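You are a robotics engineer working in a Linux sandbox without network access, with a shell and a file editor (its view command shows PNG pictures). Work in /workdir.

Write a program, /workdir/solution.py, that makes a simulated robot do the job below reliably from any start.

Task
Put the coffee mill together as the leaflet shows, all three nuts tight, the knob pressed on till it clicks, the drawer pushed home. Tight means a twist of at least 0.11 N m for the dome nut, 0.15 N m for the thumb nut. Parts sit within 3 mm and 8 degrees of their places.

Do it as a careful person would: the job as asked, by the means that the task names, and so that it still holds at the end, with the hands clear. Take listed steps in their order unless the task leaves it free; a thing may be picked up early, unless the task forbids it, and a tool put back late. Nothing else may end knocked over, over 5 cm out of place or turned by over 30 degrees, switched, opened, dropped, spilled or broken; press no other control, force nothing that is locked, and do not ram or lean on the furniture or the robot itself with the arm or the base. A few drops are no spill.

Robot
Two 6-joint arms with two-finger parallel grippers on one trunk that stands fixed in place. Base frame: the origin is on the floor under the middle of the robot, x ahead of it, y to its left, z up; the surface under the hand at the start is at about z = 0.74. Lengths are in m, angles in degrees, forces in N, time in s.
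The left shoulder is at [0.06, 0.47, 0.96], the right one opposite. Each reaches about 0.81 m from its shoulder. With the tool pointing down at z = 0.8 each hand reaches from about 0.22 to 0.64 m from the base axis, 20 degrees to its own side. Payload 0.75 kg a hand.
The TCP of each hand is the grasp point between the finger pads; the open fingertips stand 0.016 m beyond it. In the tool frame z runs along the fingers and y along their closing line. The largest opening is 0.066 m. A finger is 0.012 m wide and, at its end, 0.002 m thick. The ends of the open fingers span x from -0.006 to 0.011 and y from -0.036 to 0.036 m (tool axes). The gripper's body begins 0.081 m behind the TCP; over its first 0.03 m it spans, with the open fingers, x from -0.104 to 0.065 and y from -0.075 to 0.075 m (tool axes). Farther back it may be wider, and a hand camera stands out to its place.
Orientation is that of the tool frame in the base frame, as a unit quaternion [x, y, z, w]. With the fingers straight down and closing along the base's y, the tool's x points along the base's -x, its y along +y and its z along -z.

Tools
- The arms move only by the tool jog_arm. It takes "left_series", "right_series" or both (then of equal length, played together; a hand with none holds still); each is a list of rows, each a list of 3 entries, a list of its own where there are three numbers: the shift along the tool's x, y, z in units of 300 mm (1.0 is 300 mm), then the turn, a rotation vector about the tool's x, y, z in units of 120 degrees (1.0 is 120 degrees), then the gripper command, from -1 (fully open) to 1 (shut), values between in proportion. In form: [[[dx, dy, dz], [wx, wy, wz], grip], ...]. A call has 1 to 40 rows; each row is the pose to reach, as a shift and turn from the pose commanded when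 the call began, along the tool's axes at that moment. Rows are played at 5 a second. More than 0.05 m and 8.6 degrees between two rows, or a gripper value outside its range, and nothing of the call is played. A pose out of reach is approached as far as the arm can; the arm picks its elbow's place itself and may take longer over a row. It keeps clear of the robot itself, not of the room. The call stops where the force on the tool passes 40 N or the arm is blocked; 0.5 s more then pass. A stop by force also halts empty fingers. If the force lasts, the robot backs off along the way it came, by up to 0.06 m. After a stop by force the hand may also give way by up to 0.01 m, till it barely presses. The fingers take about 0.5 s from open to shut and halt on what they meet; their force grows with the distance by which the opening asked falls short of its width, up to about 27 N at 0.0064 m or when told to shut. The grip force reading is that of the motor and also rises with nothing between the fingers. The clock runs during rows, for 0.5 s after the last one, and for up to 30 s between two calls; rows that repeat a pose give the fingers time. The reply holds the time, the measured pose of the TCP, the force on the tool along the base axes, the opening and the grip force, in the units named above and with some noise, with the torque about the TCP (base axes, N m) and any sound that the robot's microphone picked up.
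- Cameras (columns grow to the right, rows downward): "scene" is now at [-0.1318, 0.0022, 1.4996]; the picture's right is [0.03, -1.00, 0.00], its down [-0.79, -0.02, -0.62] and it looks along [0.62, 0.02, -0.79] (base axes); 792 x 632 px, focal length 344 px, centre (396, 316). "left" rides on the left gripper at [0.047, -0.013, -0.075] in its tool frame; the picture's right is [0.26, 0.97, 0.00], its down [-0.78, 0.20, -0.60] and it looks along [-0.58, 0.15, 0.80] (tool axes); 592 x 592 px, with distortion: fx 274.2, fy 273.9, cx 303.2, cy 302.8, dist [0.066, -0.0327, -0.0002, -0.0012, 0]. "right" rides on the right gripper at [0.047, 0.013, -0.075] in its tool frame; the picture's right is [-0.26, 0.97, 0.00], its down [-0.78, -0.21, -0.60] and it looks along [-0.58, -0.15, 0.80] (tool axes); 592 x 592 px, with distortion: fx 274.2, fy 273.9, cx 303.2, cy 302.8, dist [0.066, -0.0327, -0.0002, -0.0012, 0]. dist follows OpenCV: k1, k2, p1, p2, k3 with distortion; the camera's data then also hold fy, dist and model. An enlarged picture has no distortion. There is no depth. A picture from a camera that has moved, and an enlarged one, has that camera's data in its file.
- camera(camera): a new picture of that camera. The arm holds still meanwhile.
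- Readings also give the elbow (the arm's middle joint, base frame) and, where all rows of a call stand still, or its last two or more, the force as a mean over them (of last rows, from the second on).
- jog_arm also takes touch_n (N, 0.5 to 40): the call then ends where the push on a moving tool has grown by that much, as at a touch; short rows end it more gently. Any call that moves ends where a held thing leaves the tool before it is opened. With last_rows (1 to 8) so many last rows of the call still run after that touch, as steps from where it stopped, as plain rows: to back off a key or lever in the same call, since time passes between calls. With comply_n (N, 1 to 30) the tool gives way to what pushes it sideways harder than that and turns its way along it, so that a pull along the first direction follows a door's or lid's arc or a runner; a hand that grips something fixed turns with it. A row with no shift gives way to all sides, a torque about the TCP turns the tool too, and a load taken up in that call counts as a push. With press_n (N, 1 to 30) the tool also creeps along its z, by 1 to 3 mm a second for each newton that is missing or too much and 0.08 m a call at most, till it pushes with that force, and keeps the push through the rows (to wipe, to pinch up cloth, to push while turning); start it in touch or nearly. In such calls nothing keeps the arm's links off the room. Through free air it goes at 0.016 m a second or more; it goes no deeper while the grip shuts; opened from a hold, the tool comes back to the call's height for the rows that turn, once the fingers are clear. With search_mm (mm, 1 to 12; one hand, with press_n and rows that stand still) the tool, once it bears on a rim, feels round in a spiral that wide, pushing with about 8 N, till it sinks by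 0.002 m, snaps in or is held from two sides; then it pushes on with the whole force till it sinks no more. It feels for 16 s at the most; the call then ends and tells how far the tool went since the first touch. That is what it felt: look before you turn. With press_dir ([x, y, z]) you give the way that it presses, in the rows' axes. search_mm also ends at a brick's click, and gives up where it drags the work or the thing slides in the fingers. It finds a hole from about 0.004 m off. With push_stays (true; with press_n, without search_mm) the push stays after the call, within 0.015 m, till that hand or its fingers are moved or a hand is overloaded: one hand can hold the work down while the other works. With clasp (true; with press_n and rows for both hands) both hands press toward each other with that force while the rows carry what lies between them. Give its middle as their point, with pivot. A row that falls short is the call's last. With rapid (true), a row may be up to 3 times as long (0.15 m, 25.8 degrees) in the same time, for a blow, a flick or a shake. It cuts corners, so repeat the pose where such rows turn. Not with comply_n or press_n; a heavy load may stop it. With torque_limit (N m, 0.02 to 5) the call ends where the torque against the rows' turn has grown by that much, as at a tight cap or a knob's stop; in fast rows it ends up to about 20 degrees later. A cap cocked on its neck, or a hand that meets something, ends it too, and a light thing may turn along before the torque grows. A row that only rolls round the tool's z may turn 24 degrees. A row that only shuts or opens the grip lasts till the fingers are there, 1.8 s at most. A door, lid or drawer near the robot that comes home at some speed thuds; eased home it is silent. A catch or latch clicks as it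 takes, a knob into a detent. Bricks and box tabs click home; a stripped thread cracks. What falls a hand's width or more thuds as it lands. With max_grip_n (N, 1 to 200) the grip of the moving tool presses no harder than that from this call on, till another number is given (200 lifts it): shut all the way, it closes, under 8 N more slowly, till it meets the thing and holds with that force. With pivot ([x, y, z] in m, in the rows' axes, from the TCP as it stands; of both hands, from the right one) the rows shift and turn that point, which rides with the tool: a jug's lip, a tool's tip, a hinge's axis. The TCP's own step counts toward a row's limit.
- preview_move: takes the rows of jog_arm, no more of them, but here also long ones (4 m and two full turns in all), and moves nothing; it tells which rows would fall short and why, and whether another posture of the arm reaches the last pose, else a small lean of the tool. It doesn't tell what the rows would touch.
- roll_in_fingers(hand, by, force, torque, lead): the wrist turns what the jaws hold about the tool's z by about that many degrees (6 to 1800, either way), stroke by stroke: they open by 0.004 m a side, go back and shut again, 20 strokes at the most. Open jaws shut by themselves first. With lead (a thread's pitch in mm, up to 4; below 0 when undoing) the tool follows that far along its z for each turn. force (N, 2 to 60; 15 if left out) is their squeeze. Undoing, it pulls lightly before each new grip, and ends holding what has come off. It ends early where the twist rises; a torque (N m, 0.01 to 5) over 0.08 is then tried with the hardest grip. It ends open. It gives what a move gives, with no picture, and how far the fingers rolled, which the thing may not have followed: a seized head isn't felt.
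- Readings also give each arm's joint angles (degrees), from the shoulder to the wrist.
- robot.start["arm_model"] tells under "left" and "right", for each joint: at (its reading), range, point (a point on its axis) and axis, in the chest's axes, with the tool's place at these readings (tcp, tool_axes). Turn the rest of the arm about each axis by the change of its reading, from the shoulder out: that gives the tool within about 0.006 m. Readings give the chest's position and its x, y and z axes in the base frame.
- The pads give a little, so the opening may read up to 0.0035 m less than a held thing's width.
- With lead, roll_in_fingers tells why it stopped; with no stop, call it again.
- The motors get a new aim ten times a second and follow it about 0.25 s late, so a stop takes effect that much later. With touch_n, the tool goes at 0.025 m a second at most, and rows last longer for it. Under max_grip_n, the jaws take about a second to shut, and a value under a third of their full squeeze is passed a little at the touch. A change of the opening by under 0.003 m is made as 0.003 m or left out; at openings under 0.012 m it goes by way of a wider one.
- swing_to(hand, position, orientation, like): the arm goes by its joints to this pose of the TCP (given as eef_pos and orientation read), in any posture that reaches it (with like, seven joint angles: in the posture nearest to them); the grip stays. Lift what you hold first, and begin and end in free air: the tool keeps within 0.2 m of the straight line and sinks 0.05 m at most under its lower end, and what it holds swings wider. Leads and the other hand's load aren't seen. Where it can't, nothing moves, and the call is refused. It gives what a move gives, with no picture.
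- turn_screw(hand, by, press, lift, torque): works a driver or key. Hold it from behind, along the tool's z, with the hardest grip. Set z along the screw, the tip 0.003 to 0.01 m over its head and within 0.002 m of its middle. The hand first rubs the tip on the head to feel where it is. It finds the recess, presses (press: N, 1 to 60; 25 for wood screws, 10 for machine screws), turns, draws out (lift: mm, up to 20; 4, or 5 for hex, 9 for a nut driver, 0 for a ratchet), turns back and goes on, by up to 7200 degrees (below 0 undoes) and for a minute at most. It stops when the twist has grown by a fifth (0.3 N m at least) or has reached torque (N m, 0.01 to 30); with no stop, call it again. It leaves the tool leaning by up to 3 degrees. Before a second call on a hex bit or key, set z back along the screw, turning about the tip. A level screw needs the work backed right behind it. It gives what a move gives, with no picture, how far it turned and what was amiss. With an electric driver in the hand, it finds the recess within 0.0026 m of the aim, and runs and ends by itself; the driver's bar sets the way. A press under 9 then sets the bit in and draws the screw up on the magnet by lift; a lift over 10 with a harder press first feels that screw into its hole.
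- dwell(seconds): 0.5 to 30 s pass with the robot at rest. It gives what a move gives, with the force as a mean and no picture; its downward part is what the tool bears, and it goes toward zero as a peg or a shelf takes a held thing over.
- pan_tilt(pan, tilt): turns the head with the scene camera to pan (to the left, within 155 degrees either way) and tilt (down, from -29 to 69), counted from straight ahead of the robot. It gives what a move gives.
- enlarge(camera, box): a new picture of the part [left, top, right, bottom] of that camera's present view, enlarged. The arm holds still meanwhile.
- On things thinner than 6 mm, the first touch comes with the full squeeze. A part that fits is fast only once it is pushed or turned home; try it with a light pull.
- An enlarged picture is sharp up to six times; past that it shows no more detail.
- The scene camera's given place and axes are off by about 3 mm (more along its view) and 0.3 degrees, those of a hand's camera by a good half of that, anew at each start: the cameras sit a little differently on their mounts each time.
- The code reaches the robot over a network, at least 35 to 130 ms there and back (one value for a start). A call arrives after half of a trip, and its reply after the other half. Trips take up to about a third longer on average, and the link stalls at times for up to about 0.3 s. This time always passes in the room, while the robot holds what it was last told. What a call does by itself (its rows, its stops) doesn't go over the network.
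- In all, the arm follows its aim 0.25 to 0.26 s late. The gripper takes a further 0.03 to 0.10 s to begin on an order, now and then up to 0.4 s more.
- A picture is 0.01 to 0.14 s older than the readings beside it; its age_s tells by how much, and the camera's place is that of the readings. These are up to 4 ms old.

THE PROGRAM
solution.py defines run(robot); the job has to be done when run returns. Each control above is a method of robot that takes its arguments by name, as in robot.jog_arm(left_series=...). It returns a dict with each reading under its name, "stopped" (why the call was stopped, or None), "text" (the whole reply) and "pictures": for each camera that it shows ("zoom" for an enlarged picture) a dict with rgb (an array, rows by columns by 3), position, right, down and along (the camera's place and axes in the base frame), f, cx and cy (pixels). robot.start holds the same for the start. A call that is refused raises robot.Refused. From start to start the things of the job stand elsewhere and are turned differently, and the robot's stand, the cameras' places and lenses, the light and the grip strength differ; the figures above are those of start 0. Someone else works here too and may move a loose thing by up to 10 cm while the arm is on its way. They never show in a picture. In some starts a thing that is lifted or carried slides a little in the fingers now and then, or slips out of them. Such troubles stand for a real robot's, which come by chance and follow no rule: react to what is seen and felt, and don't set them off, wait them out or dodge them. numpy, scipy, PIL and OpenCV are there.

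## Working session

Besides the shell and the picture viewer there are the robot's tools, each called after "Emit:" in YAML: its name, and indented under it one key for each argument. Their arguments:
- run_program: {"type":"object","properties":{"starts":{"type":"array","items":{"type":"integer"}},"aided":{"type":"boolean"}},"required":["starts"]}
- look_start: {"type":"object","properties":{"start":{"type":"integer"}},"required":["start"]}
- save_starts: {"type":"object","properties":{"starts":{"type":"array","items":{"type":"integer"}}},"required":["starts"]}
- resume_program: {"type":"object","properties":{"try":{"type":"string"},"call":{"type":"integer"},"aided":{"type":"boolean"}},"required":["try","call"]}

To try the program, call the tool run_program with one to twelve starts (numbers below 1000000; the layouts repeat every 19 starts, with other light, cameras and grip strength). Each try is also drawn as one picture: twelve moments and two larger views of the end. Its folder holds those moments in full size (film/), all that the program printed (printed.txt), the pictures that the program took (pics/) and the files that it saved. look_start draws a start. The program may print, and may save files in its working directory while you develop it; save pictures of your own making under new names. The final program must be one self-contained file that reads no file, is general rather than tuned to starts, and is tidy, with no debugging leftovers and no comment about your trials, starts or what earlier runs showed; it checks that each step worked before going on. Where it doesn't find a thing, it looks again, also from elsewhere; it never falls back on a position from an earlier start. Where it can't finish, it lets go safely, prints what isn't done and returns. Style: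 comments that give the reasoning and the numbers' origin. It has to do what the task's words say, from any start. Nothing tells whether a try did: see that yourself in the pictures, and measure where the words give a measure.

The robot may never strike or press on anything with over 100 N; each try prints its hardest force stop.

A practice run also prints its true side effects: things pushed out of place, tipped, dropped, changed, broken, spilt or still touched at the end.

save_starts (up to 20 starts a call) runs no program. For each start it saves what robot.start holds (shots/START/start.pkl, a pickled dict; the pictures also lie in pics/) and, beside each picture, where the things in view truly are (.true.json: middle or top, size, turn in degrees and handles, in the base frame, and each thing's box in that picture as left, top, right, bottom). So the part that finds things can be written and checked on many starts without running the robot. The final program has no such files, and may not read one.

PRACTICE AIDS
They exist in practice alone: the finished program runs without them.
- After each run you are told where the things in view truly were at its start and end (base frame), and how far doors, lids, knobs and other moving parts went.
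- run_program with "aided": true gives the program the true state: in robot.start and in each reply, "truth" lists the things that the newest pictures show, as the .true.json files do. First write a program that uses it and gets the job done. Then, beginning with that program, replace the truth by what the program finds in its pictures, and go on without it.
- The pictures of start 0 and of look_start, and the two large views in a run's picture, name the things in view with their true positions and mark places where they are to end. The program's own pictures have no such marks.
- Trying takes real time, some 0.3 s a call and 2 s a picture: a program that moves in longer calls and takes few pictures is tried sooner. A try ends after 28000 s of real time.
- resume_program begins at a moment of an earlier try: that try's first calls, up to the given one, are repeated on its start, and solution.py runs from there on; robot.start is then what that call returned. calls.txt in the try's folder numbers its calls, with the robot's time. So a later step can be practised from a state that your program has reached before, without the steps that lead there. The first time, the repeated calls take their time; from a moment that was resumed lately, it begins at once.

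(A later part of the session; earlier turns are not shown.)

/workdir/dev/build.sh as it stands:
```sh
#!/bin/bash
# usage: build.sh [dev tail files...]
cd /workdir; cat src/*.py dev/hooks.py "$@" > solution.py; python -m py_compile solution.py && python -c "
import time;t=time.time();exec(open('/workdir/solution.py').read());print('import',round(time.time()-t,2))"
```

```bash
cd /workdir; cat src/k_nuts.py; bash dev/build.sh
```

```text
# ---------------------------------------------------------------- the nuts

class NutHand:
    """An upright hand round a nut that sits on its thread. It turns the nut in strokes, from -stroke to
    stroke about its azimuth in the case's frame. The threads are right-handed, with 1 mm of pitch."""

    def __init__(self, mill, nut, seat, arm, azimuth, stroke):
        self.mill, self.nut, self.seat, self.arm, self.azimuth, self.stroke = mill, nut, seat, arm, azimuth, stroke
        self.grip = next(grip for grip in nut.kind.grips if lean_of(grip.tool) > 179 * DEG)
        self.loose = self.grip.width + 7 * MM
        self.trim = np.zeros(3)  # makes up for the arm's sinking while the wrist rocks
        mill.bench.travel(arm, shift(z=HOVER) @ self.tool())
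        self.look()
        arm.opening = self.loose + 3 * MM
        if arm.creep(self.tool(), fine=15 * MM, pace=3 * MM) > 4 * MM:
            raise Trouble(f"the fingers met something above the {nut.kind.name}")

    def tool(self):
        axes = self.mill.case.pose @ spin(z=self.azimuth) @ spin(y=np.pi)
        return pose(axes, carry(self.nut.pose, self.grip.tool[:3, 3]))

    def look(self):
        """Measure how far the nut still is above its seat."""
        if self.nut.kind is DOME_NUT:
            self.mill.see_crank(self.arm)
        self.seat.assume(self.nut, (inv(self.seat.pose()) @ self.nut.pose)[2, 3])
        if self.mill.see(self.arm, self.nut.corners, Doubt(self.nut, (0.3, 0.3, 1), 0))[self.nut] < 0.4:
            raise Trouble(f"the {self.nut.kind.name} is not on its thread")
        self.mill.compare(self.nut)  # dev
        return self.seat.height(self.nut)

    def turn(self, span, pace, squeeze, count=1, **options):
        """Strokes through the angle span, at pace a row, with the jaws asked that much narrower than
        the nut. Tells whether they all were played."""
        def sweep(first, last, step, opening):
            return [(middle @ spin(z=angle), opening) for angle in np.linspace(first, last, int(abs(last - first) / step) + 2)]

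        arm, fast = self.arm, 23 * DEG  # the robot's limit for a row that only rolls is 24 degrees
        self.trim = np.clip(self.trim + 0.6 * arm.miss(self.tool(), ON_AXIS), -6 * MM, 6 * MM)
        print('hand', arm.miss(self.tool(), ON_AXIS) / MM, 'trim', self.trim / MM)  # dev
        middle = shift(*self.trim) @ arm.at_ease(arm.reach(self.tool()))
        first = -np.sign(span) * self.stroke
        arm.jog(*zip(*sweep(yaw_of(inv(middle) @ arm.command), first, fast, self.loose)))
        rows = sweep(first, first + span, pace, self.grip.width - squeeze)
        rows += (sweep(first + span, first, fast, self.loose) + rows) * (count - 1)
        free = arm.jog(*zip(*rows[:40]), **options)
        self.twist = arm.twist
        print('turn', free, round(arm.twist, 2), arm.gap / MM, arm.force, round(yaw_of(inv(middle) @ arm.read) / DEG))  # dev
        arm.set_opening(self.loose)
        return free

    def run_down(self):
        """Spin the nut down with a light grip, till it resists or gets no lower."""
        heights = [self.look()]
        for _ in range(30):
            free = self.turn(2 * self.stroke, 23 * DEG, 4.5 * MM, 5, torque_limit=0.12)
            self.nut.local = shift(z=-0.5 * MM * free) @ self.nut.local
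            heights.append(self.look())
            if not free and heights[-1] < 2 * MM or len(heights) > 3 and heights[-4] - heights[-1] < 0.5 * MM:
                break

    def tighten(self, torque):
        """Turn with the full grip till the nut has twice borne well over torque. The aim is twice that;
        the pads slip at about 0.3 N m, and the reading is up to 0.06 N m off."""
        self.run_down()
        firm = 0
        for _ in range(8):
            free = self.turn(2 * self.stroke, 2.5 * DEG, self.grip.width, torque_limit=2 * torque)
            firm = firm + 1 if not free or self.twist > torque + 0.06 else 0
            if self.look() < 2 * MM and firm >= 2:
                return
        raise Trouble(f"the {self.nut.kind.name} does not get tight")

    def turn_crank(self, direction, within, back):
        """Turn the shaft by the dome nut till the crank points that way in the case's frame. It goes
        clockwise, which cannot undo the nut, unless the other way is shorter than back."""
        for _ in range(40):
            left = (yaw_of(inv(self.mill.case.pose) @ self.mill.crank.pose) - direction + back) % (2 * np.pi) - back
            print('crank left', round(left / DEG))  # dev
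            if abs(left) <= within:
                return
            self.turn(np.clip(left, -2 * self.stroke, 2 * self.stroke), 7 * DEG, 4.5 * MM)
            self.look()
        raise Trouble("the crank does not turn")

    def leave(self):
        self.arm.hold()
        self.mill.hands.let_go(self.arm, self.nut)


class Nuts:
    """Puts the nuts on and tightens them."""

    THUMB_TORQUE, DOME_TORQUE = 0.15, 0.11  # N m, as the task asks
    # The shaft turns freely, so the other hand holds the crank. Its open jaws come from outside, nearly level
    # so as to pass under the first hand, and take the crank's round end 12 mm deep between them.
    HOLDS = grips((0, 0, 0), 28, (0,), (-60, -70, -80), np.array([2, 0, 4]) * MM)
    CRANK_END, APPROACH = np.array([72, 0, 5]) * MM, 0.04

    def __init__(self, mill):
        self.mill, self.bench, self.hands = mill, mill.bench, mill.hands

    def azimuths(self, nut, seat, stroke, azimuths):
        """The ways in which a hand can stand over a nut and make its strokes, as (effort, arm, azimuth)."""
        place = carry(seat.pose(seat.rest), [0, 0, 0.02])
        tools = np.array([[pose(self.mill.case.pose @ spin(z=azimuth + turn) @ spin(y=np.pi), place)
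                           for turn in (-stroke, 0, stroke)] for azimuth in azimuths])
        ways = [(effort, arm, azimuth) for arm in self.bench.arms
                for effort, azimuth in zip(self.hands.effort(arm, tools, LEAD_IN).mean(1), azimuths) if effort < np.inf]
        if not ways:
            raise Trouble(f"no hand reaches the {nut.kind.name} upright")
        return sorted(ways, key=lambda way: way[0])

    def thumb_nut(self, number):
        seat = self.mill.seats[THUMB_NUT][number]
        nuts = [nut for nut in self.bench.placed if nut.kind is THUMB_NUT]
        nuts = [nut for nut in nuts if nut.parent is None or norm(offset(nut.pose, seat.pose())[:2]) < 0.02]
        if not nuts:
            raise Trouble("a thumb nut is not to be seen")
        nut = min(nuts, key=lambda nut: norm(offset(nut.pose, seat.pose())[:2]))
        self.mill.put_in(nut, seat)
        outward = np.pi * (seat.local[0, 3] > 0)
        _, arm, azimuth = self.azimuths(nut, seat, THUMB_STROKE, outward + THUMB_AZIMUTHS)[0]
        hand = NutHand(self.mill, nut, seat, arm, azimuth, THUMB_STROKE)
        hand.tighten(self.THUMB_TORQUE)
        hand.leave()

    def plan_hold(self, nut, seat):
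        """Which hand turns the dome nut at which azimuth, and in which direction and how the other one holds
        the crank. It has to be on the side away from the robot's trunk."""
        case, crank, choices = self.mill.case, self.mill.crank, []
        directions = np.arange(-90, 91, 5) * DEG - yaw_of(case.pose)
        for effort, arm, azimuth in self.azimuths(nut, seat, DOME_STROKE, np.arange(0, 360, 30) * DEG):
            holder = self.bench.other(arm)
            for direction, hold in product(directions, self.HOLDS):
                tool = pose(case.pose @ spin(z=direction), crank.pose[:3, 3]) @ shift(*self.CRANK_END) @ hold.tool
                tools = np.array([tool, tool @ shift(z=-self.APPROACH)])
                choices.append((effort + holder.strain(tools).mean(), arm, azimuth, direction, hold, tools))
        choices = sorted((choice for choice in choices if choice[0] < np.inf), key=lambda choice: choice[0])
        obstacles = self.bench.obstacles(crank)
        for room, (cost, arm, azimuth, direction, hold, tools) in product((0.015, 0.008, 0.002), choices):
            holder = self.bench.other(arm)
            over = pose(case.pose @ spin(z=azimuth) @ spin(y=np.pi), carry(seat.pose(), [0, 0, 0.018]))
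            swept = sum((arm.body(arm.links.inverse(over @ spin(z=turn)), 0.032) for turn in np.linspace(-1, 1, 5) * DOME_STROKE), [])
            if all(min(self.bench.clearance(holder, holder.reach(tool), hold.width, obstacles + swept, room)) >= room for tool in tools):
                print('hold', round(cost, 1), arm.side, round(azimuth / DEG), round(direction / DEG), round(180 - lean_of(hold.tool) / DEG), room)  # dev
                return arm, azimuth, direction, hold
        raise Trouble("no hand can hold the crank")

    def dome_nut(self):
        def holding():
            return pose(self.mill.case.pose @ spin(z=direction), carry(crank.pose, self.CRANK_END)) @ hold.tool

        nut, seat, crank = self.bench.the(DOME_NUT), self.mill.seats[DOME_NUT][0], self.mill.crank
        self.bench.face_case()
        if nut.parent is seat.parent:
            self.mill.see_crank(next(self.mill.views(nut.pose[:3, 3])))
        self.mill.put_in(nut, seat)
        self.mill.checkpoint('dome_on')  # dev
        arm, azimuth, direction, hold = self.plan_hold(nut, seat)
        hand, holder = NutHand(self.mill, nut, seat, arm, azimuth, DOME_STROKE), self.bench.other(arm)
        hand.turn_crank(direction, 10 * DEG, 10 * DEG)
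        holder.opening = hold.width
        self.bench.travel(holder, holding() @ shift(z=-self.APPROACH), alone=False)
        if self.bench.measure([self.bench.snap(holder)], self.mill.doubts())[crank] < 0.4:
            raise Trouble("the crank is not where it was seen")
        if holder.creep(holding(), way=holding()[:3, 2], fine=20 * MM, pace=4 * MM) > 5 * MM:
            raise Trouble("the fingers met the crank's end")
        holder.hold()
        hand.tighten(self.DOME_TORQUE)
        self.bench.withdraw(holder)
        self.bench.park(holder)
        # In the leaflet the crank points along the case's x.
        hand.look()
        hand.turn_crank(0, 4 * DEG, 90 * DEG)
        hand.leave()
```

Emit:
run_program:
  starts: [0,2,3,8]
  aided: true

```text
start 0: the program ran to its end; ended at 1471 s after 839 calls; force stops 0; side effects: none; picture: runs/035_start0/film.png
truly, at the start (base frame, m): mill case middle [0.414, 0.022, 0.786], turned -87.0 degrees; cone burr middle [0.498, 0.165, 0.796], turned 35.0 degrees; ring burr middle [0.309, 0.328, 0.751], turned 58.0 degrees; bean hopper middle [0.627, -0.275, 0.759], turned -20.0 degrees; shaft bush middle [0.598, 0.236, 0.749], turned 125.0 degrees; burr spring middle [0.45, 0.328, 0.748], turned -17.0 degrees; thrust collar middle [0.415, -0.384, 0.744], turned -62.0 degrees; mill crank middle [0.352, -0.258, 0.752], turned -51.0 degrees; grounds drawer middle [0.344, 0.219, 0.76], turned -8.0 degrees; thumb nut middle [0.413, 0.407, 0.751], turned 20.0 degrees; dome nut middle [0.357, -0.137, 0.748], turned 158.0 degrees; crank knob middle [0.459, -0.146, 0.753], turned -41.0 degrees; parts block middle [0.5, 0.39, 0.752], turned -90.0 degrees
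truly, at the end (base frame, m): mill case middle [0.362, -0.106, 0.786], turned 168.0 degrees; cone burr middle [0.362, -0.106, 0.856], turned 1.0 degrees; ring burr middle [0.362, -0.106, 0.823], turned 168.0 degrees; bean hopper middle [0.362, -0.105, 0.839], turned -12.0 degrees; shaft bush middle [0.598, 0.236, 0.749], turned 125.0 degrees; burr spring middle [0.45, 0.328, 0.748], turned -17.0 degrees; thrust collar middle [0.415, -0.384, 0.744], turned -62.0 degrees; mill crank middle [0.352, -0.258, 0.752], turned -51.0 degrees; grounds drawer middle [0.344, 0.219, 0.76], turned -8.0 degrees; thumb nut middle [0.294, -0.091, 0.835], turned -53.0 degrees; thumb nut middle [0.431, -0.12, 0.835], turned 2.0 degrees; dome nut middle [0.378, -0.207, 0.748], turned 147.0 degrees; crank knob middle [0.285, 0.061, 0.753], turned 129.0 degrees; parts block middle [0.5, 0.39, 0.752], turned -90.0 degrees
Trouble: the right arm was stopped on its way.
Trouble: the hopper is not where it was seen.
Trouble: the thumb nut does not get tight.
Trouble: the thumb nut is not to be seen in its place.
Trouble: a thumb nut is not to be seen.
Trouble: a thumb nut is not to be seen.
Trouble: a thumb nut is not to be seen.
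Trouble: a thumb nut is not to be seen.
Not done: the second thumb nut tight, the bush put in, the spring put in, the collar put in, the crank put in, the dome nut tight, the knob pressed on, the drawer pushed home.
calls 839 t 1471.4 pics 280 cpu 178

start 2: the program ran to its end; ended at 219 s after 162 calls; force stops 0; side effects: none; picture: runs/035_start2/film.png
truly, at the start (base frame, m): mill case middle [0.476, 0.104, 0.786], turned 176.0 degrees; cone burr middle [0.322, 0.41, 0.796], turned -38.0 degrees; ring burr middle [0.354, 0.294, 0.751], turned 177.0 degrees; bean hopper middle [0.486, -0.097, 0.759], turned -128.0 degrees; shaft bush middle [0.429, 0.287, 0.749], turned 62.0 degrees; burr spring middle [0.518, 0.536, 0.748], turned -86.0 degrees; thrust collar middle [0.325, -0.024, 0.744], turned -98.0 degrees; mill crank middle [0.353, -0.105, 0.752], turned 95.0 degrees; grounds drawer middle [0.528, 0.291, 0.76], turned -117.0 degrees; thumb nut middle [0.309, 0.145, 0.751], turned 129.0 degrees; thumb nut middle [0.635, -0.141, 0.751], turned 122.0 degrees; dome nut middle [0.427, -0.228, 0.748], turned -169.0 degrees; crank knob middle [0.319, -0.308, 0.753], turned 131.0 degrees
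truly, at the end (base frame, m): mill case middle [0.476, 0.104, 0.786], turned 176.0 degrees; cone burr middle [0.322, 0.41, 0.796], turned -38.0 degrees; ring burr middle [0.354, 0.294, 0.751], turned 177.0 degrees; bean hopper middle [0.53, -0.157, 0.759], turned -105.0 degrees; shaft bush middle [0.429, 0.287, 0.749], turned 62.0 degrees; burr spring middle [0.518, 0.536, 0.748], turned -86.0 degrees; thrust collar middle [0.321, -0.003, 0.744], turned -99.0 degrees; mill crank middle [0.351, -0.182, 0.752], turned -15.0 degrees; grounds drawer middle [0.528, 0.291, 0.76], turned -117.0 degrees; thumb nut middle [0.309, 0.145, 0.751], turned 129.0 degrees; thumb nut middle [0.635, -0.141, 0.751], turned 122.0 degrees; dome nut middle [0.427, -0.228, 0.748], turned -169.0 degrees; crank knob middle [0.319, -0.308, 0.753], turned 131.0 degrees; parts block middle [0.5, 0.44, 0.752], turned -90.0 degrees
Trouble: the collar is not where it was seen.
Trouble: the collar has slipped in the fingers.
Trouble: the collar has slipped in the fingers.
Trouble: the collar has slipped in the fingers.
Trouble: the collar has slipped in the fingers.
Trouble: the collar has slipped in the fingers.
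Trouble: the collar has slipped in the fingers.
Not done: the case set within reach, the cone burr put in, the ring burr put in, the hopper put in, the first thumb nut tight, the second thumb nut tight, the bush put in, the spring put in, the collar put in, the crank put in, the dome nut tight, the knob pressed on, the drawer pushed home.
calls 162 t 218.5 pics 52 cpu 51

start 3: the program ran to its end; ended at 2157 s after 1328 calls; force stops 0; side effects: none; picture: runs/035_start3/film.png
truly, at the start (base frame, m): mill case middle [0.511, 0.061, 0.786], turned 36.0 degrees; cone burr middle [0.476, 0.489, 0.796], turned 144.0 degrees; ring burr middle [0.296, 0.106, 0.751], turned 173.0 degrees; bean hopper middle [0.513, -0.174, 0.759], turned -65.0 degrees; shaft bush middle [0.44, 0.299, 0.749], turned 14.0 degrees; burr spring middle [0.455, 0.354, 0.748], turned 177.0 degrees; thrust collar middle [0.324, -0.4, 0.744], turned 82.0 degrees; mill crank middle [0.332, -0.275, 0.752], turned -12.0 degrees; grounds drawer middle [0.392, 0.47, 0.76], turned -1.0 degrees; thumb nut middle [0.438, 0.244, 0.751], turned 76.0 degrees; thumb nut middle [0.414, -0.304, 0.751], turned 33.0 degrees; dome nut middle [0.452, -0.354, 0.748], turned 97.0 degrees; crank knob middle [0.313, -0.018, 0.753], turned 138.0 degrees; parts block middle [0.5, 0.39, 0.752], turned -90.0 degrees
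truly, at the end (base frame, m): mill case middle [0.358, -0.002, 0.786], turned 119.0 degrees; cone burr middle [0.358, -0.001, 0.856], turned 84.0 degrees; ring burr middle [0.358, -0.002, 0.823], turned 119.0 degrees; bean hopper middle [0.357, -0.002, 0.839], turned -61.0 degrees; shaft bush middle [0.357, -0.001, 0.858], turned -16.0 degrees; thrust collar middle [0.357, 0.0, 0.887], turned 95.0 degrees; mill crank middle [0.354, 0.036, 0.904], turned 96.0 degrees; grounds drawer middle [0.392, 0.47, 0.76], turned -1.0 degrees; thumb nut middle [0.392, -0.064, 0.835], turned -135.0 degrees; thumb nut middle [0.324, 0.059, 0.835], turned -135.0 degrees; dome nut middle [0.357, 0.001, 0.912], turned 160.0 degrees; crank knob middle [0.35, 0.073, 0.918], turned -74.0 degrees; parts block middle [0.5, 0.39, 0.752], turned -90.0 degrees
Trouble: the collar has slipped in the fingers.
Trouble: the collar has slipped in the fingers.
Trouble: the collar has slipped in the fingers.
Trouble: the collar has slipped in the fingers.
Trouble: the collar has slipped in the fingers.
Trouble: the knob is not to be seen in its place.
Trouble: the knob is not to be seen.
Trouble: the knob is not to be seen.
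Trouble: the knob is not to be seen.
Trouble: the knob is not to be seen.
Trouble: the knob is not to be seen.
Not done: the knob pressed on, the drawer pushed home.
calls 1328 t 2156.6 pics 410 cpu 355

start 8: the program ran to its end; ended at 1418 s after 923 calls; force stops 0; side effects: none; picture: runs/035_start8/film.png
truly, at the start (base frame, m): mill case middle [0.427, 0.036, 0.786], turned -2.0 degrees; cone burr middle [0.426, 0.439, 0.796], turned -79.0 degrees; ring burr middle [0.329, 0.29, 0.751], turned -37.0 degrees; bean hopper middle [0.535, -0.197, 0.759], turned 170.0 degrees; shaft bush middle [0.555, 0.45, 0.749], turned -99.0 degrees; thrust collar middle [0.331, -0.296, 0.744], turned -112.0 degrees; mill crank middle [0.324, -0.089, 0.752], turned 25.0 degrees; grounds drawer middle [0.507, 0.215, 0.76], turned 117.0 degrees; thumb nut middle [0.368, 0.413, 0.751], turned -153.0 degrees; thumb nut middle [0.404, -0.184, 0.751], turned -144.0 degrees; dome nut middle [0.328, -0.415, 0.748], turned -48.0 degrees; crank knob middle [0.5, -0.427, 0.753], turned -70.0 degrees; parts block middle [0.5, 0.39, 0.752], turned -90.0 degrees
truly, at the end (base frame, m): mill case middle [0.366, -0.02, 0.786], turned 148.0 degrees; cone burr middle [0.365, -0.018, 0.856], turned -61.0 degrees; ring burr middle [0.367, -0.02, 0.823], turned -31.0 degrees; bean hopper middle [0.366, -0.019, 0.839], turned 148.0 degrees; shaft bush middle [0.365, -0.019, 0.858], turned -167.0 degrees; thrust collar middle [0.365, -0.018, 0.888], turned -71.0 degrees; mill crank middle [0.341, 0.011, 0.904], turned 130.0 degrees; grounds drawer middle [0.507, 0.215, 0.76], turned 117.0 degrees; thumb nut middle [0.307, 0.017, 0.835], turned 110.0 degrees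; thumb nut middle [0.426, -0.057, 0.835], turned -139.0 degrees; dome nut middle [0.364, -0.017, 0.912], turned 101.0 degrees; crank knob middle [0.317, 0.038, 0.919], turned -101.0 degrees; parts block middle [0.5, 0.39, 0.752], turned -90.0 degrees
Trouble: the crank is not where it was seen.
Trouble: the knob is not pressed on.
Traceback (most recent call last):
  File "solution.py", line 2486, in run
    JOB[0].run(globals().get('FIRST', 0))
    ~~~~~~~~~~^^^^^^^^^^^^^^^^^^^^^^^^^^^
  File "solution.py", line 2328, in run
    while steps and self.attempt(steps[0][1]):
                    ~~~~~~~~~~~~^^^^^^^^^^^^^
  File "solution.py", line 2315, in attempt
    step()
    ~~~~^^
  File "solution.py", line 1978, in press_knob
    arm = next(self.views(carry(self.crank.pose, CRANK.shape.middle)))
StopIteration

calls 923 t 1417.0 pics 277 cpu 236
```

```bash
cd /workdir; grep -v creep runs/035_start8/log.txt | cut -c1-260 | wc; grep -v creep runs/035_start8/log.txt | cut -c1-230 | head -150
```

```text
    564   11086   59612
  rated leaflet 0.34 [769.2  20.7] 0 -81
  rated case 0.51 [421.7  33.9] 0 -2
  rated parts block 0.76 [493.7 388.7] 0 90
  rated hopper 0.61 [ 531.7 -200.1] 0 170
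  rated ring burr 0.66 [322.1 286.8] 0 53
  rated crank 0.65 [ 287.2 -108.4] 0 26
  rated drawer 0.58 [528.5 226.7] 0 117
  rated knob 0.48 [ 504.2 -447.4] 82 109
  rated collar 0.77 [ 327.9 -300.7] 0 0
  rated bush 0.73 [546.7 447.9] 0 0
  rated thumb nut 0.67 [360.2 410.4] 0 0
  rated thumb nut 0.64 [ 400.5 -188.1] 0 0
  rated dome nut 0.54 [ 325.8 -420.3] 0 0
  rated spring 0.42 [500.8 507.4] 0 0
  rated cone burr 0.54 [418.2 436.3] 0 0
 fit 1 call 16 t 27.3: case [ 5.2 -1.1 1.9] [0.7 0.3 0.5] | case:0.91(400)
  opening -1 46 0.45 -5
calib [ 0.1  0.1  0.1  0.7 -0.9 -0.7 -0.  -0.  -0.  -0.  -0.  -0. ] [ 4.  -1.1] [ 0.1 -0.   0.1  0.2  0.2  0. ]
 fit 2 call 18 t 31.4: case [-1.3 -1.8 -2.8] [-0.4 -0.9 -0.7] | case:0.95(400)
calib [ 0.1 -0.1 -0.1  0.7  0.  -0.5  0.  -0.  -0.  -0.   0.   0. ] [1.4 1.2] [-0.1 -0.6 -0.4  0.  -1.5 -0.7]
 fit 3 call 20 t 37.9: case [ 0.6 -2.2 2.4] [-0.4 0.5 0.2] | case:0.92(400)
  opening -1 50 0.0 12
calib [ 0.2  0.1 -0.1  0.3 -0.3 -0.3 -0.  -0.   0.  -0.  -0.  -0. ] [3.8 0. ] [-0.2 -0.7  0.6 -0.3  0.4  0.6]
 fit 4 call 23 t 47.9: case [ 4. -0.5 0.9] [-0.2 0.8 0.2] | case:0.91(400)
  opening 1 49 0.77 33
calib [ 0.   0.1 -0.1  0.3 -0.3 -0.2  0.2  0.1  0.1 -0.6 -0.7  0.3] [5.2 0.9] [ 0.1 -0.   0.1  0.   0.3  0.1]
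 fit 5 call 25 t 52.1: case [-1.5 4.2 3.4] [0.3 0.1 0.8] | case:0.87(400)
  opening 1 41 0.61 43
calib [-0.1  0.1 -0.1  0.3 -0.3 -0.6  0.5  0.2 -0.  -1.5 -0.8  1.7] [6.2 2.4] [-0.2  1.2  0.7 -0.9 -0.6  0.1]
 fit 6 call 27 t 56.5: case [-0.5 -1.8 -3. ] [-0.3 0.3 0.3] | case:0.88(399)
calib [-0.   0.1 -0.1  0.3 -0.3 -0.7  0.7  0.1  0.  -2.  -0.7  2.4] [5.4 1.7] [ 0.  -0.8 -0.9 -0.3 -0.1  0.4]
=== s01 at call 27 t 56.5 cpu 18
slide right [360. -30. 740.] 149.99999999999997 ['crank']
 fit 7 call 29 t 60.9: crank [-0.6 0.6 1. ] [ 0.1 0.1 -0. ] | crank:0.85(400)
 fit 8 call 32 t 63.4: crank [-0.1 -0.  0.6] [-0.2 0.1 -0.4] | crank:0.90(400)
pick crank right miss [ 1.3 -0.8  1.3] [0.2 0.3 0.2]
gap 0.0176 0.0176
 fit 9 call 40 t 71.0: crank [ 0.1 -0.3 -0.1] [-1.2 0.2 -0.1] | crank:0.87(397)
 fit 10 call 42 t 73.9: crank [-0. 0. 0.] [-0.3 -0.  0.1] | crank:0.79(397)
down 4.825390758927739
 fit 11 call 54 t 87.2: case [-1.1 0.2 0.7] [0.3 0.5 0.2] | case:0.98(367)
 fit 12 call 57 t 89.8: case [ 0.1 -0.5 0.2] [-0.2 -0.1 -0. ] | case:1.00(298)
pick case right miss [-0.2 -1.2  1.5] [ 0.1 -0.2 -0.1]
gap 0.0422 0.0424
 fit 13 call 66 t 110.3: case [ 3.3 -0.4 1.2] [ 1.7 -1.3 13.3] | case:0.94(272)
 fit 14 call 68 t 113.3: case [0.4 0.2 0.3] [ 1.  0. -0.6] | case:0.97(276)
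 fit 15 call 72 t 117.4: case [0.4 1.8 0. ] [0.3 0.6 1. ] | case:0.99(370)
=== s02 at call 72 t 117.4 cpu 23
plan cone burr left 0.32 tilt 10 10
 fit 16 call 76 t 130.6: cone burr [ 3.8 0.5 -0.2] [-0.2 0.  0. ] | cone:0.92(366)
 fit 17 call 79 t 133.7: cone burr [ 0.2 0. -0.1] [0.1 0.2 0. ] | cone:0.88(370)
pick cone burr left miss [-0.9  0.1 -0.3] [-0.2 -0.2  0.3]
gap 0.007 0.0079
 fit 18 call 88 t 141.9: cone burr [ 0.3 0.1 -0.3] [ 0.1 -0.1 -0. ] | cone:0.87(223)
 fit 19 call 91 t 146.4: case [-0.3 -2.1 -0.3] [-0.4 -0.2 -0.4]; cone burr [ 0.2 0. -0.2] [-0. -0.3 0. ] | case:0.97(347)/0.94(304) cone:0.91(128)/0.88(209)
gate [-0.1  0.3 -0.8]
left 2.7 [ 7.  -9.7 11.8]
 fit 20 call 110 t 161.7: case [ 0.1 0.1 -0. ] [ 0.1 -0.1 0.1]; cone burr [ 0.4 -0.1 -0.8] [-0.1 0.8 -0. ] | case:0.96(297)/0.99(217) cone:0.90(134)/0.85(222)
height cone burr [ 0.3 -0.   2.2] 0.7 0
 fit 21 call 115 t 167.1: case [-0.3 0.1 0.3] [-0.5 -0.2 0. ]; cone burr [ 0.3 -0.  0. ] [ 0.1 -0.2 0. ] | case:0.96(356)/0.92(195) cone:0.96(178)/0.94(367)
  TRUE cone burr [-0.5  0.8 60. ] yaw 72 tilt 0 | mine [ 0.3 -0.  61.3] 150 | case [359. -27.] 147.0
height cone burr [ 0.3 -0.   1.3] 0.2 0
=== s03 at call 115 t 167.1 cpu 26
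plan ring burr left 1.47 tilt 10 10
 fit 22 call 117 t 172.1: ring burr [ 1.3 0.2 -0.1] [-0.1 -0.5 0.5] | ring:0.92(400)
 fit 23 call 120 t 174.5: ring burr [0.2 0.3 0. ] [-0. -0.2 -0. ] | ring:0.93(400)
pick ring burr left miss [ 1.3 -0.9  1.8] [0.2 0.2 0.1]
gap 0.0394 0.04
 fit 24 call 129 t 182.8: ring burr [ 0.  0.1 -0.5] [0.5 0. 0.4] | ring:0.80(400)
 fit 25 call 132 t 186.7: case [-0. -0.2 -0.3] [ 0.  0.2 -0.2]; cone burr [ 0. -0. -0.] [-0.2 0.2 0. ]; ring burr [ 0.2 -0. -0.1] [-0.1 0.2 -0.5] | case:0.98(308)/0.93(117) ring:0.96(365)/0.75(400) cone:1.00(88)/0.94(144)
 fit 26 call 143 t 196.3: case [0.2 0.4 0.2] [-0.1 0.1 0.2]; cone burr [0. 0. 0.] [-0.  0.1 0. ]; ring burr [-0.1 -0.  0.1] [ 0.2 -0.2 0.6] | case:0.96(267)/0.92(105) ring:0.96(346)/0.79(400) cone:0.88(99)/0.86(80)
gate [-1.3  1.   0.1]
left 8.7 [ 5.5 -6.6 13. ]
 fit 27 call 159 t 209.2: case [ 0.5 0.1 -0.2] [0.1 0.1 0. ]; cone burr [ 0.  0. -0.2] [-0.2 -0.3 0. ]; ring burr [ 0. 0. -0.] [ 0.1 -0.1 0.2] | case:0.94(214)/0.98(54) ring:0.96(343)/0.78(400) cone:0.90(159)/0.97(59)
height ring burr [-1.1  1.   7.6] 0.5 0
 fit 28 call 163 t 213.9: case [-0.6 -0.7 -0.3] [-0. -0.1 -0.2]; cone burr [-0. -0. 0.] [0.3 0.2 0. ]; ring burr [ 0.2 -0. -0.2] [-0.3 0.4 -1.1] | case:0.95(321)/0.93(122) ring:0.94(365)/0.81(400) cone:0.94(85)/0.94(153)
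 fit 29 call 173 t 222.4: case [-0.  0.4 0.6] [ 0.1 -0.1 0.2]; cone burr [ 0. -0. -0.] [0.2 0.1 0. ]; ring burr [-0.1 -0.  0.1] [ 0.3 -0.3 0.7] | case:0.99(279)/0.87(118) ring:0.95(343)/0.71(400) cone:0.86(101)/0.83(77)
gate [ 0.7 -0.7  0.3]
left 1.9 [ 1.4 -1.8 14.4]
 fit 30 call 192 t 237.8: case [ 0.6 -0.6 0.1] [ 0.2 -0.2 0.1]; cone burr [ 0. 0. -0.] [0.3 0.2 0. ]; ring burr [ 0.3 -0.1 -0.4] [ 0.  0.3 -0.4] | case:0.97(180)/1.00(18) ring:0.95(294)/0.93(396) cone:0.96(153)/0.91(57)
height ring burr [ 0.8 -0.   1.1] 0.4 0
 fit 31 call 197 t 242.9: case [-0.7 0.5 -0.2] [-0.1 0. -0.1]; cone burr [-0. -0. 0.] [-0. -0.2 0. ]; ring burr [0.1 0. 0.2] [ 0.2 0.1 -0.2] | case:0.98(264)/1.00(57) ring:0.87(303)/0.87(400) cone:0.98(122)/0.99(86)
  TRUE ring burr [-0.5  0.8 72. ] yaw -180 tilt 0 | mine [ 0.1  0.  72.7] -90 | case [359. -27.] 147.0
height ring burr [0.1 0.  0.7] 0.2 0
=== s04 at call 197 t 242.9 cpu 33
plan hopper right 0.29 tilt 10 10
 fit 32 call 200 t 251.7: hopper [-1.1 1.  0.9] [ 0.2 -0. -0.3] | hopper:0.91(400)
 fit 33 call 203 t 254.1: hopper [-0.2 -0.4 -0.4] [-0.2 0.  0.3] | hopper:0.81(400)
pick hopper right miss [-1.3 -0.4  0.9] [ 0.2 -0.2  0.1]
gap 0.0207 0.022
 fit 34 call 212 t 262.3: hopper [ 0.2 -0.1 0.1] [ 1.3 -0.6 6.1] | hopper:0.79(400)
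 fit 35 call 215 t 266.6: case [ 0.8 0.9 -0.1] [0.1 0.1 0.3]; cone burr [0. 0. 0.] [0. 0. 0.]; hopper [ 0.  0.1 -0.1] [-0. -0. -0.] | case:0.93(174)/0.95(171) hopper:0.87(400)/0.81(400) ring:0.98(41)/0.98(66) cone:0.00(0)/0.00(0)
 fit 36 call 223 t 273.5: case [ 0.5 -0.7 0.7] [ 0.3 0.1 -0.1]; cone burr [-0. 0. 0.] [-0.5 -0.4 0. ]; hopper [ 0. 0. -0.] [0.1 0. 0. ] | case:0.93(176)/0.97(111) hopper:0.92(400)/0.80(400) ring:0.89(19)/0.80(30) cone:0.95(22)/0.9
gate [-0.3 -0.3 -1.7]
left 1.6 [ 4.2  5.8 16.2]
 fit 37 call 240 t 287.4: case [ 0.5 0.1 -0.4] [ 0.1 0.1 -0. ]; cone burr [-0.  0. -0.1] [ 0. -0. 0.]; hopper [ 0.1 -0. -0.1] [0.1 0.8 0.2] | case:0.97(206)/0.85(62) hopper:0.90(400)/0.77(400) ring:0.00(0)/0.00(0) cone:0.93(111)/0
height hopper [ 0.5 -0.5  1.3] 0.4 0
 fit 38 call 245 t 292.8: case [-0.5 0.2 0.1] [-0.3 0.1 -0.1]; cone burr [-0. 0. 0.] [-0.4 -0.  0. ]; hopper [-0.1 -0.5 0.7] [-0.3 0.  0.1] | case:0.99(231)/0.95(93) hopper:0.96(400)/0.91(400) ring:0.00(0)/0.00(0) cone:0.97(71)/0.
  TRUE hopper [ 0.  0. 80.] yaw 0 tilt 0 | mine [-0.1 -0.5 81.4] 0 | case [359. -27.] 147.0
height hopper [-0.1 -0.5  1.4] 0.3 0
=== s05 at call 245 t 292.8 cpu 38
plan thumb nut right 0.15 tilt 10 10
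 fit 39 call 247 t 297.7: thumb nut [-0.9 0.8 0.1] [0.1 0.3 0. ] | thumb:0.94(294)
 fit 40 call 250 t 300.2: thumb nut [-0.  0.2 -0.1] [-0. -0.1 0. ] | thumb:0.77(318)
pick thumb nut right miss [-0.3 -0.3 -0.7] [-0.1  0.1 -0. ]
gap 0.0198 0.0209
 fit 41 call 258 t 308.1: thumb nut [ 0.1 -0.2 -0.1] [-0.3 -0.2 0. ] | thumb:0.76(243)
 fit 42 call 261 t 311.2: case [0.3 0.1 0.2] [-0.1 -0.1 -0. ]; cone burr [0. 0. 0.] [0. 0.1 0. ]; thumb nut [-0.1 -0.  0.3] [ 0.  0.2 -0. ] | case:0.93(108)/0.84(58) hopper:0.92(399)/0.69(221) ring:1.00(20)/0.00(0) thumb:0.90(106)
gate [0.3 1.5 1.9]
left 1.1 [-1.  -2.1 10.6]
 fit 43 call 276 t 323.4: case [-0.1 -0.2 -0.4] [ 0.2 0.1 -0.3]; cone burr [ 0. 0. -0.] [-0. 0. 0.]; thumb nut [ 0. 0. -0.] [-0.2 -0.6 0. ] | case:0.87(100)/1.00(24) hopper:0.81(336)/1.00(90) ring:0.89(27)/0.00(0) thumb:0.82(104)/
height thumb nut [-0.3 -0.3  6.8] 0.2 0
 fit 44 call 281 t 328.4: case [-0.5 -0.3 0.9] [-0.1 0.3 0.1]; cone burr [0. 0. 0.] [-0.1 0.2 0. ]; thumb nut [ 0.1 -0.1 0.1] [-0.2 0.  0. ] | case:0.90(178)/1.00(42) hopper:0.94(400)/0.77(102) ring:1.00(8)/0.00(0) thumb:0.88(86)/
  TRUE thumb nut [-69.9  -0.1  90. ] yaw 99 tilt 0 | mine [-69.9  -0.1  90.5] -120 | case [359. -28.] 146.0
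height thumb nut [ 0.1 -0.1  6.5] 0.2 0
 fit 45 call 284 t 335.2: case [-1.1 1.4 -0.3] [0.3 0.1 0.1]; cone burr [-0. -0. 0.] [ 0.3 -0.  0. ]; thumb nut [-0.  0.1 0.3] [0. 0. 0.] | case:0.95(386)/0.83(41) hopper:0.97(400)/0.86(129) ring:1.00(22)/0.00(0) thumb:0.88(92)/0.
  TRUE thumb nut [-69.9  -0.1  90. ] yaw 99 tilt 0 | mine [-70.    0.1  90.8] -120 | case [359. -28.] 146.0
height thumb nut [-0.   0.1  6.8] 0.0 0
 fit 46 call 293 t 343.0: case [ 0.6 0.1 -0.2] [ 0. -0.1 -0.1]; cone burr [0. 0. 0.] [0.1 0.4 0. ]; thumb nut [-0.1 0.1 0.2] [0. 0. 0.] | case:0.93(339)/0.00(0) hopper:0.98(400)/0.87(104) ring:0.93(14)/0.00(0) thumb:0.89(132)/0.69
  TRUE thumb nut [-69.9  -0.1  90. ] yaw 99 tilt 0 | mine [-70.1   0.1  91. ] -120 | case [359. -28.] 146.0
height thumb nut [-0.1  0.1  7. ] 0.0 0
hand [ 2.3 -1.7  1.2] trim [ 1.4 -1.   0.7]
turn True 0.01 19.8 [-6.1 -6.3 -0.7] 33
 fit 47 call 298 t 360.0: case [ 0.8 -0.9 0.3] [-0.2 -0.4 0.2]; cone burr [0. 0. 0.] [0. 0. 0.]; thumb nut [-0.1 0.2 -0.8] [0. 0. 0.] | case:0.96(305)/0.55(11) hopper:0.96(153)/0.75(56) ring:1.00(8)/0.00(0) thumb:0.94(134)/0.75(30
  TRUE thumb nut [-69.9  -0.1  89. ] yaw 160 tilt 0 | mine [-70.1   0.2  89.7] -120 | case [359. -28.] 146.0
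height thumb nut [-0.1  0.2  5.7] 0.0 0
hand [ 0.4 -0.6  0.9] trim [ 1.6 -1.3  1.3]
turn True 0.05 19.599999999999998 [2.1 2.5 1.7] 32
 fit 48 call 303 t 375.2: case [ 0.5 -0.4 -0.1] [-0.1 -0.2 -0.2]; cone burr [0. 0. 0.] [0. 0. 0.]; thumb nut [-0.1 0.1 -0.5] [0. 0. 0.] | case:0.93(301)/0.55(11) hopper:0.99(150)/0.73(55) ring:1.00(7)/0.00(0) thumb:0.93(134)/0.70(
  TRUE thumb nut [-70.7  -0.7  88. ] yaw -113 tilt 0 | mine [-70.1   0.1  88.7] -120 | case [359. -28.] 146.0
height thumb nut [-0.1  0.1  4.7] 0.0 0
hand [-0.6  0.3  1. ] trim [ 1.3 -1.2  1.9]
turn True 0.03 19.8 [-6.9 -8.4  1.7] 33
 fit 49 call 308 t 390.0: case [ 0.4 -0.2 -0. ] [-0.1 -0.1 -0.2]; cone burr [0. 0. 0.] [0. 0. 0.]; thumb nut [-0.  0.2 -0.3] [0. 0. 0.] | case:0.91(301)/0.54(13) hopper:0.97(156)/0.70(60) ring:1.00(8)/0.00(0) thumb:0.95(133)/0.77(
  TRUE thumb nut [-69.9  -0.1  88. ] yaw -20 tilt 0 | mine [-70.    0.2  87.9] -120 | case [360. -29.] 146.0
height thumb nut [-0.   0.2  3.9] 0.0 0
hand [-0.4  0.7  0.4] trim [ 1.  -0.7  2.2]
turn True 0.01 19.599999999999998 [-2.2 -3.8 -0.4] 32
 fit 50 call 313 t 404.5: case [ 0.2 0. -0. ] [-0.  0.  0.2]; cone burr [0. 0. 0.] [0. 0. 0.]; thumb nut [ 0.1 0.2 -0. ] [0. 0. 0.] | case:0.86(297)/0.12(16) hopper:0.99(152)/0.49(65) ring:1.00(7)/0.00(0) thumb:0.95(133)/0.67(300)
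  TRUE thumb nut [-69.3  -0.9  87. ] yaw 94 tilt 0 | mine [-69.9   0.2  87.4] -120 | case [360. -29.] 146.0
height thumb nut [0.1 0.2 3.4] 0.0 0
hand [-0.3  0.2 -0. ] trim [ 0.8 -0.6  2.1]
turn True 0.01 20.0 [-4.5 -5.  -0.4] 32
 fit 51 call 318 t 418.6: case [ 0.2 -0.2 -0. ] [-0.1 -0.1 0. ]; cone burr [0. 0. 0.] [0. 0. 0.]; thumb nut [-0.  0.1 -0.7] [0. 0. 0.] | case:0.88(302)/0.53(15) hopper:0.94(161)/0.59(66) ring:1.00(9)/0.00(0) thumb:0.92(131)/0.66(2
  TRUE thumb nut [-69.9  -0.1  86. ] yaw -166 tilt 0 | mine [-70.    0.1  86.2] -120 | case [360. -29.] 146.0
height thumb nut [-0.   0.1  2.2] 0.0 0
hand [ 0.5 -0.2 -1.3] trim [ 1.1 -0.7  1.3]
turn True 0.02 20.0 [-0.4 -0.9  1.1] 32
 fit 52 call 323 t 432.6: case [0.8 0.6 0. ] [0.1 0. 0.2]; cone burr [0. 0. 0.] [0. 0. 0.]; thumb nut [0. 0.1 0. ] [0. 0. 0.] | case:0.91(299)/0.59(17) hopper:0.98(160)/0.61(75) ring:1.00(8)/0.00(0) thumb:0.92(131)/0.70(300) cone:
  TRUE thumb nut [-69.9   1.1  86. ] yaw -73 tilt 0 | mine [-70.    0.1  85.8] -120 | case [361. -28.] 147.0
```

View /workdir/runs/035_start8/film.png

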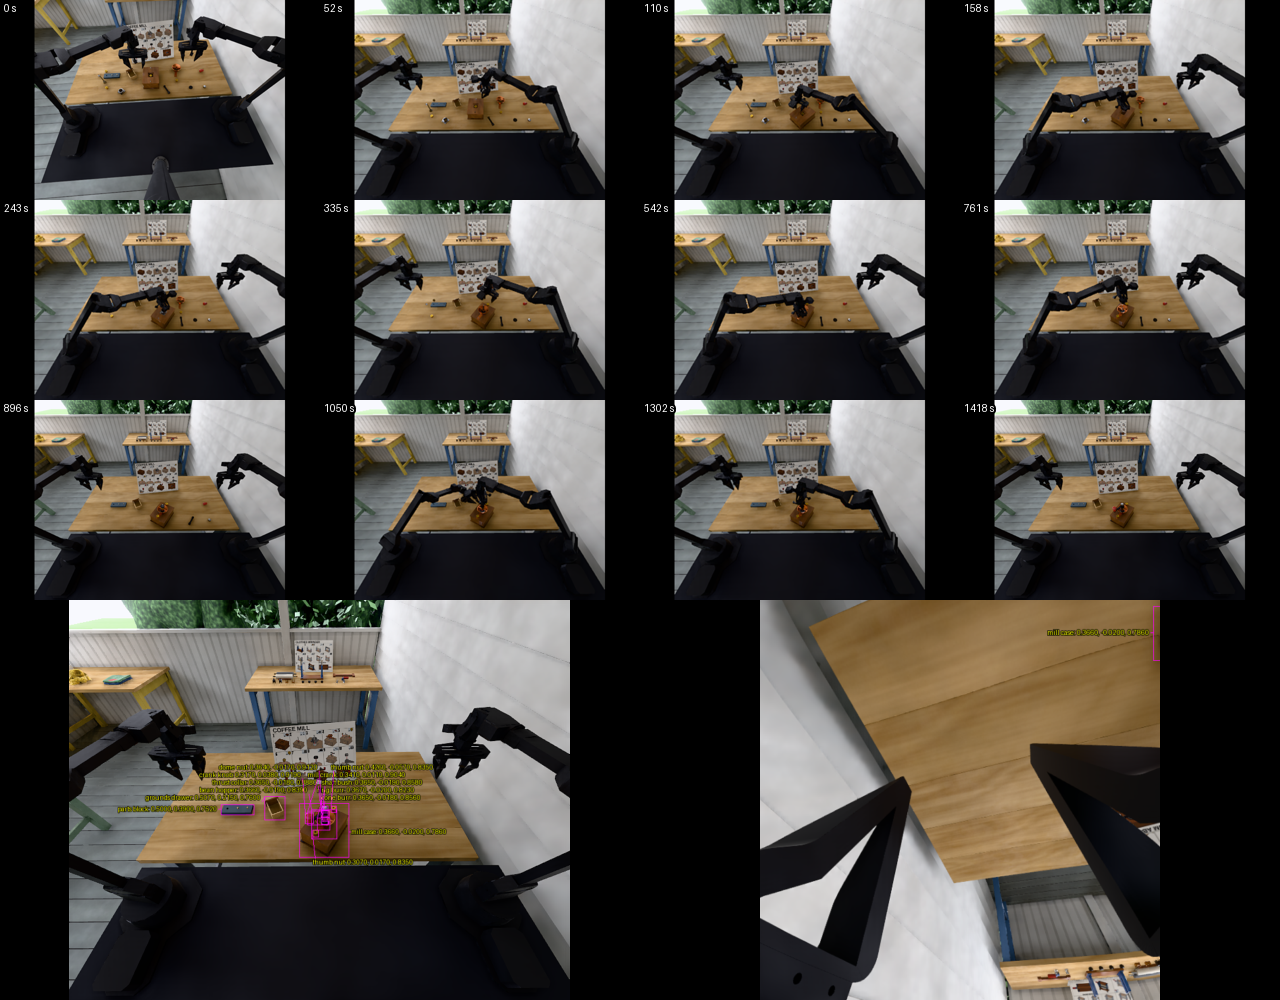

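```bash
cd /workdir; cat > dev/lg.sh <<'E'
#!/bin/bash
# lg.sh run from to  : compact log between two markers
awk -v a="$2" -v b="$3" 'BEGIN{p=(a=="")} a!=""&&index($0,a)==1{p=1} p{print} b!=""&&p&&index($0,b)==1{exit}' runs/$1/log.txt | grep -v "creep\|  opening\|^gap\|  rated" | sed -E 's/^ fit ([0-9]+) call ([0-9]+) t ([0-9]+)[^|]*\|/F\1 c\2 t\3/; s/(hopper|ring|cone|bush|spring):[^ ]*( |$)/\2/g; s/ +/ /g; s/\| case.*//' | cut -c1-${4:-150}
E
chmod +x dev/lg.sh; grep "^===" runs/035_start8/log.txt runs/035_start3/log.txt runs/035_start0/log.txt| cut -d/ -f2-; dev/lg.sh 035_start8 "=== s05" "=== s06" | tail -32
```

```text
035_start8/log.txt:=== s01 at call 27 t 56.5 cpu 18
035_start8/log.txt:=== s02 at call 72 t 117.4 cpu 23
035_start8/log.txt:=== s03 at call 115 t 167.1 cpu 26
035_start8/log.txt:=== s04 at call 197 t 242.9 cpu 33
035_start8/log.txt:=== s05 at call 245 t 292.8 cpu 38
035_start8/log.txt:=== s06 at call 353 t 507.6 cpu 58
035_start8/log.txt:=== s07 at call 461 t 729.9 cpu 79
035_start8/log.txt:=== s08 at call 514 t 782.5 cpu 85
035_start8/log.txt:=== s09 at call 561 t 831.0 cpu 89
035_start8/log.txt:=== s10 at call 603 t 876.3 cpu 95
035_start8/log.txt:=== s11 at call 673 t 956.3 cpu 111
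035_start8/log.txt:=== dome_on at call 712 t 997.9 cpu 118
035_start8/log.txt:=== s12 at call 857 t 1337.6 cpu 214
035_start3/log.txt:=== s01 at call 27 t 53.8 cpu 19
035_start3/log.txt:=== s02 at call 103 t 157.1 cpu 26
035_start3/log.txt:=== s03 at call 145 t 197.4 cpu 29
035_start3/log.txt:=== s04 at call 191 t 241.3 cpu 34
035_start3/log.txt:=== s05 at call 268 t 315.0 cpu 43
035_start3/log.txt:=== s06 at call 386 t 571.0 cpu 64
035_start3/log.txt:=== s07 at call 511 t 822.5 cpu 89
035_start3/log.txt:=== s08 at call 602 t 915.7 cpu 98
035_start3/log.txt:=== s09 at call 646 t 958.2 cpu 103
035_start3/log.txt:=== s10 at call 785 t 1105.4 cpu 131
035_start3/log.txt:=== s11 at call 836 t 1168.0 cpu 145
035_start3/log.txt:=== dome_on at call 872 t 1210.9 cpu 157
035_start3/log.txt:=== s12 at call 1032 t 1558.9 cpu 267
035_start0/log.txt:=== s01 at call 30 t 65.4 cpu 18
035_start0/log.txt:=== s02 at call 132 t 197.3 cpu 37
035_start0/log.txt:=== s03 at call 174 t 239.0 cpu 40
035_start0/log.txt:=== s04 at call 262 t 322.6 cpu 47
035_start0/log.txt:=== s05 at call 329 t 392.4 cpu 60
035_start0/log.txt:=== s06 at call 447 t 628.6 cpu 82
turn True 0.02 20.0 [-0.4 -0.9 1.1] 32
F52 c323 t432 case:0.91(299)/0.59(17) thumb:0.92(131)/0.70(300) 
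 TRUE thumb nut [-69.9 1.1 86. ] yaw -73 tilt 0 | mine [-70. 0.1 85.8] -120 
height thumb nut [0. 0.1 1.8] 0.0 0
hand [-0. 0.5 -1.6] trim [ 1.1 -0.5 0.4]
turn True 0.08 19.8 [5.3 6.2 5.5] 32
F53 c328 t447 case:0.91(297)/0.53(15) thumb:0.94(129)/0.74(299) 
 TRUE thumb nut [-69.3 0.3 85. ] yaw 39 tilt 0 | mine [-70. 0. 84.9] -120 
height thumb nut [-0. 0. 0.9] 0.0 0
hand [-0.4 0.4 -3.2] trim [ 0.8 -0.2 -1.5]
turn True -0.0 19.8 [ -9.3 -11.6 0.4] 33
F54 c333 t463 case:0.93(297)/0.53(19) thumb:0.94(124)/0.78(287) 
 TRUE thumb nut [-70.5 -0.4 84. ] yaw 128 tilt 0 | mine [-70. 0.1 84.3] -120 
height thumb nut [-0. 0.1 0.3] 0.0 0
hand [-0.8 -0.5 -3.2] trim [ 0.3 -0.5 -3.5]
 [335 jog_arm] stopped in row 21 (right hand): the torque grew by the amount asked; the commanded pose is now the measured one stopped in row 21 (righ
turn False -0.04 28.400000000000002 [-7.5 -7. -0.7] 23
F55 c339 t474 case:0.92(323)/0.55(11) thumb:0.93(125)/0.74(284) 
 TRUE thumb nut [-69.6 0.1 84. ] yaw 79 tilt 0 | mine [-70.1 -0.2 84.2] -120 
height thumb nut [-0.1 -0.2 0.2] 0.0 0
hand [ 1.7 -1.4 -2.3] trim [ 1.4 -1.3 -4.8]
 [341 jog_arm] stopped in row 27 (right hand): the held thing left the tool; the commanded pose is now the measured one stopped in row 27 (right hand)
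turn False -0.03 0.0 [-6. -7.1 -1.5] 30
F56 c345 t488 case:0.93(270)/0.56(16) thumb:0.94(114)/0.79(296) 
 TRUE thumb nut [-70.3 -0.2 84. ] yaw 81 tilt 0 | mine [-70.3 0.2 84. ] -120 
height thumb nut [-0.3 0.2 0. ] 0.0 0
hand [-6.3 14.1 -1.5] trim [-2.4 6. -5.7]
turn True 0.32 19.4 [-6.3 -7.8 0.5] 32
F57 c350 t502 case:0.96(295)/1.00(6) thumb:0.93(135)/0.65(281) 
 TRUE thumb nut [-69.5 0.3 84. ] yaw 73 tilt 0 | mine [-70.1 -0.1 84.2] -120 
height thumb nut [-0.1 -0.1 0.2] 0.0 0
=== s06 at call 353 t 507.6 cpu 58
```

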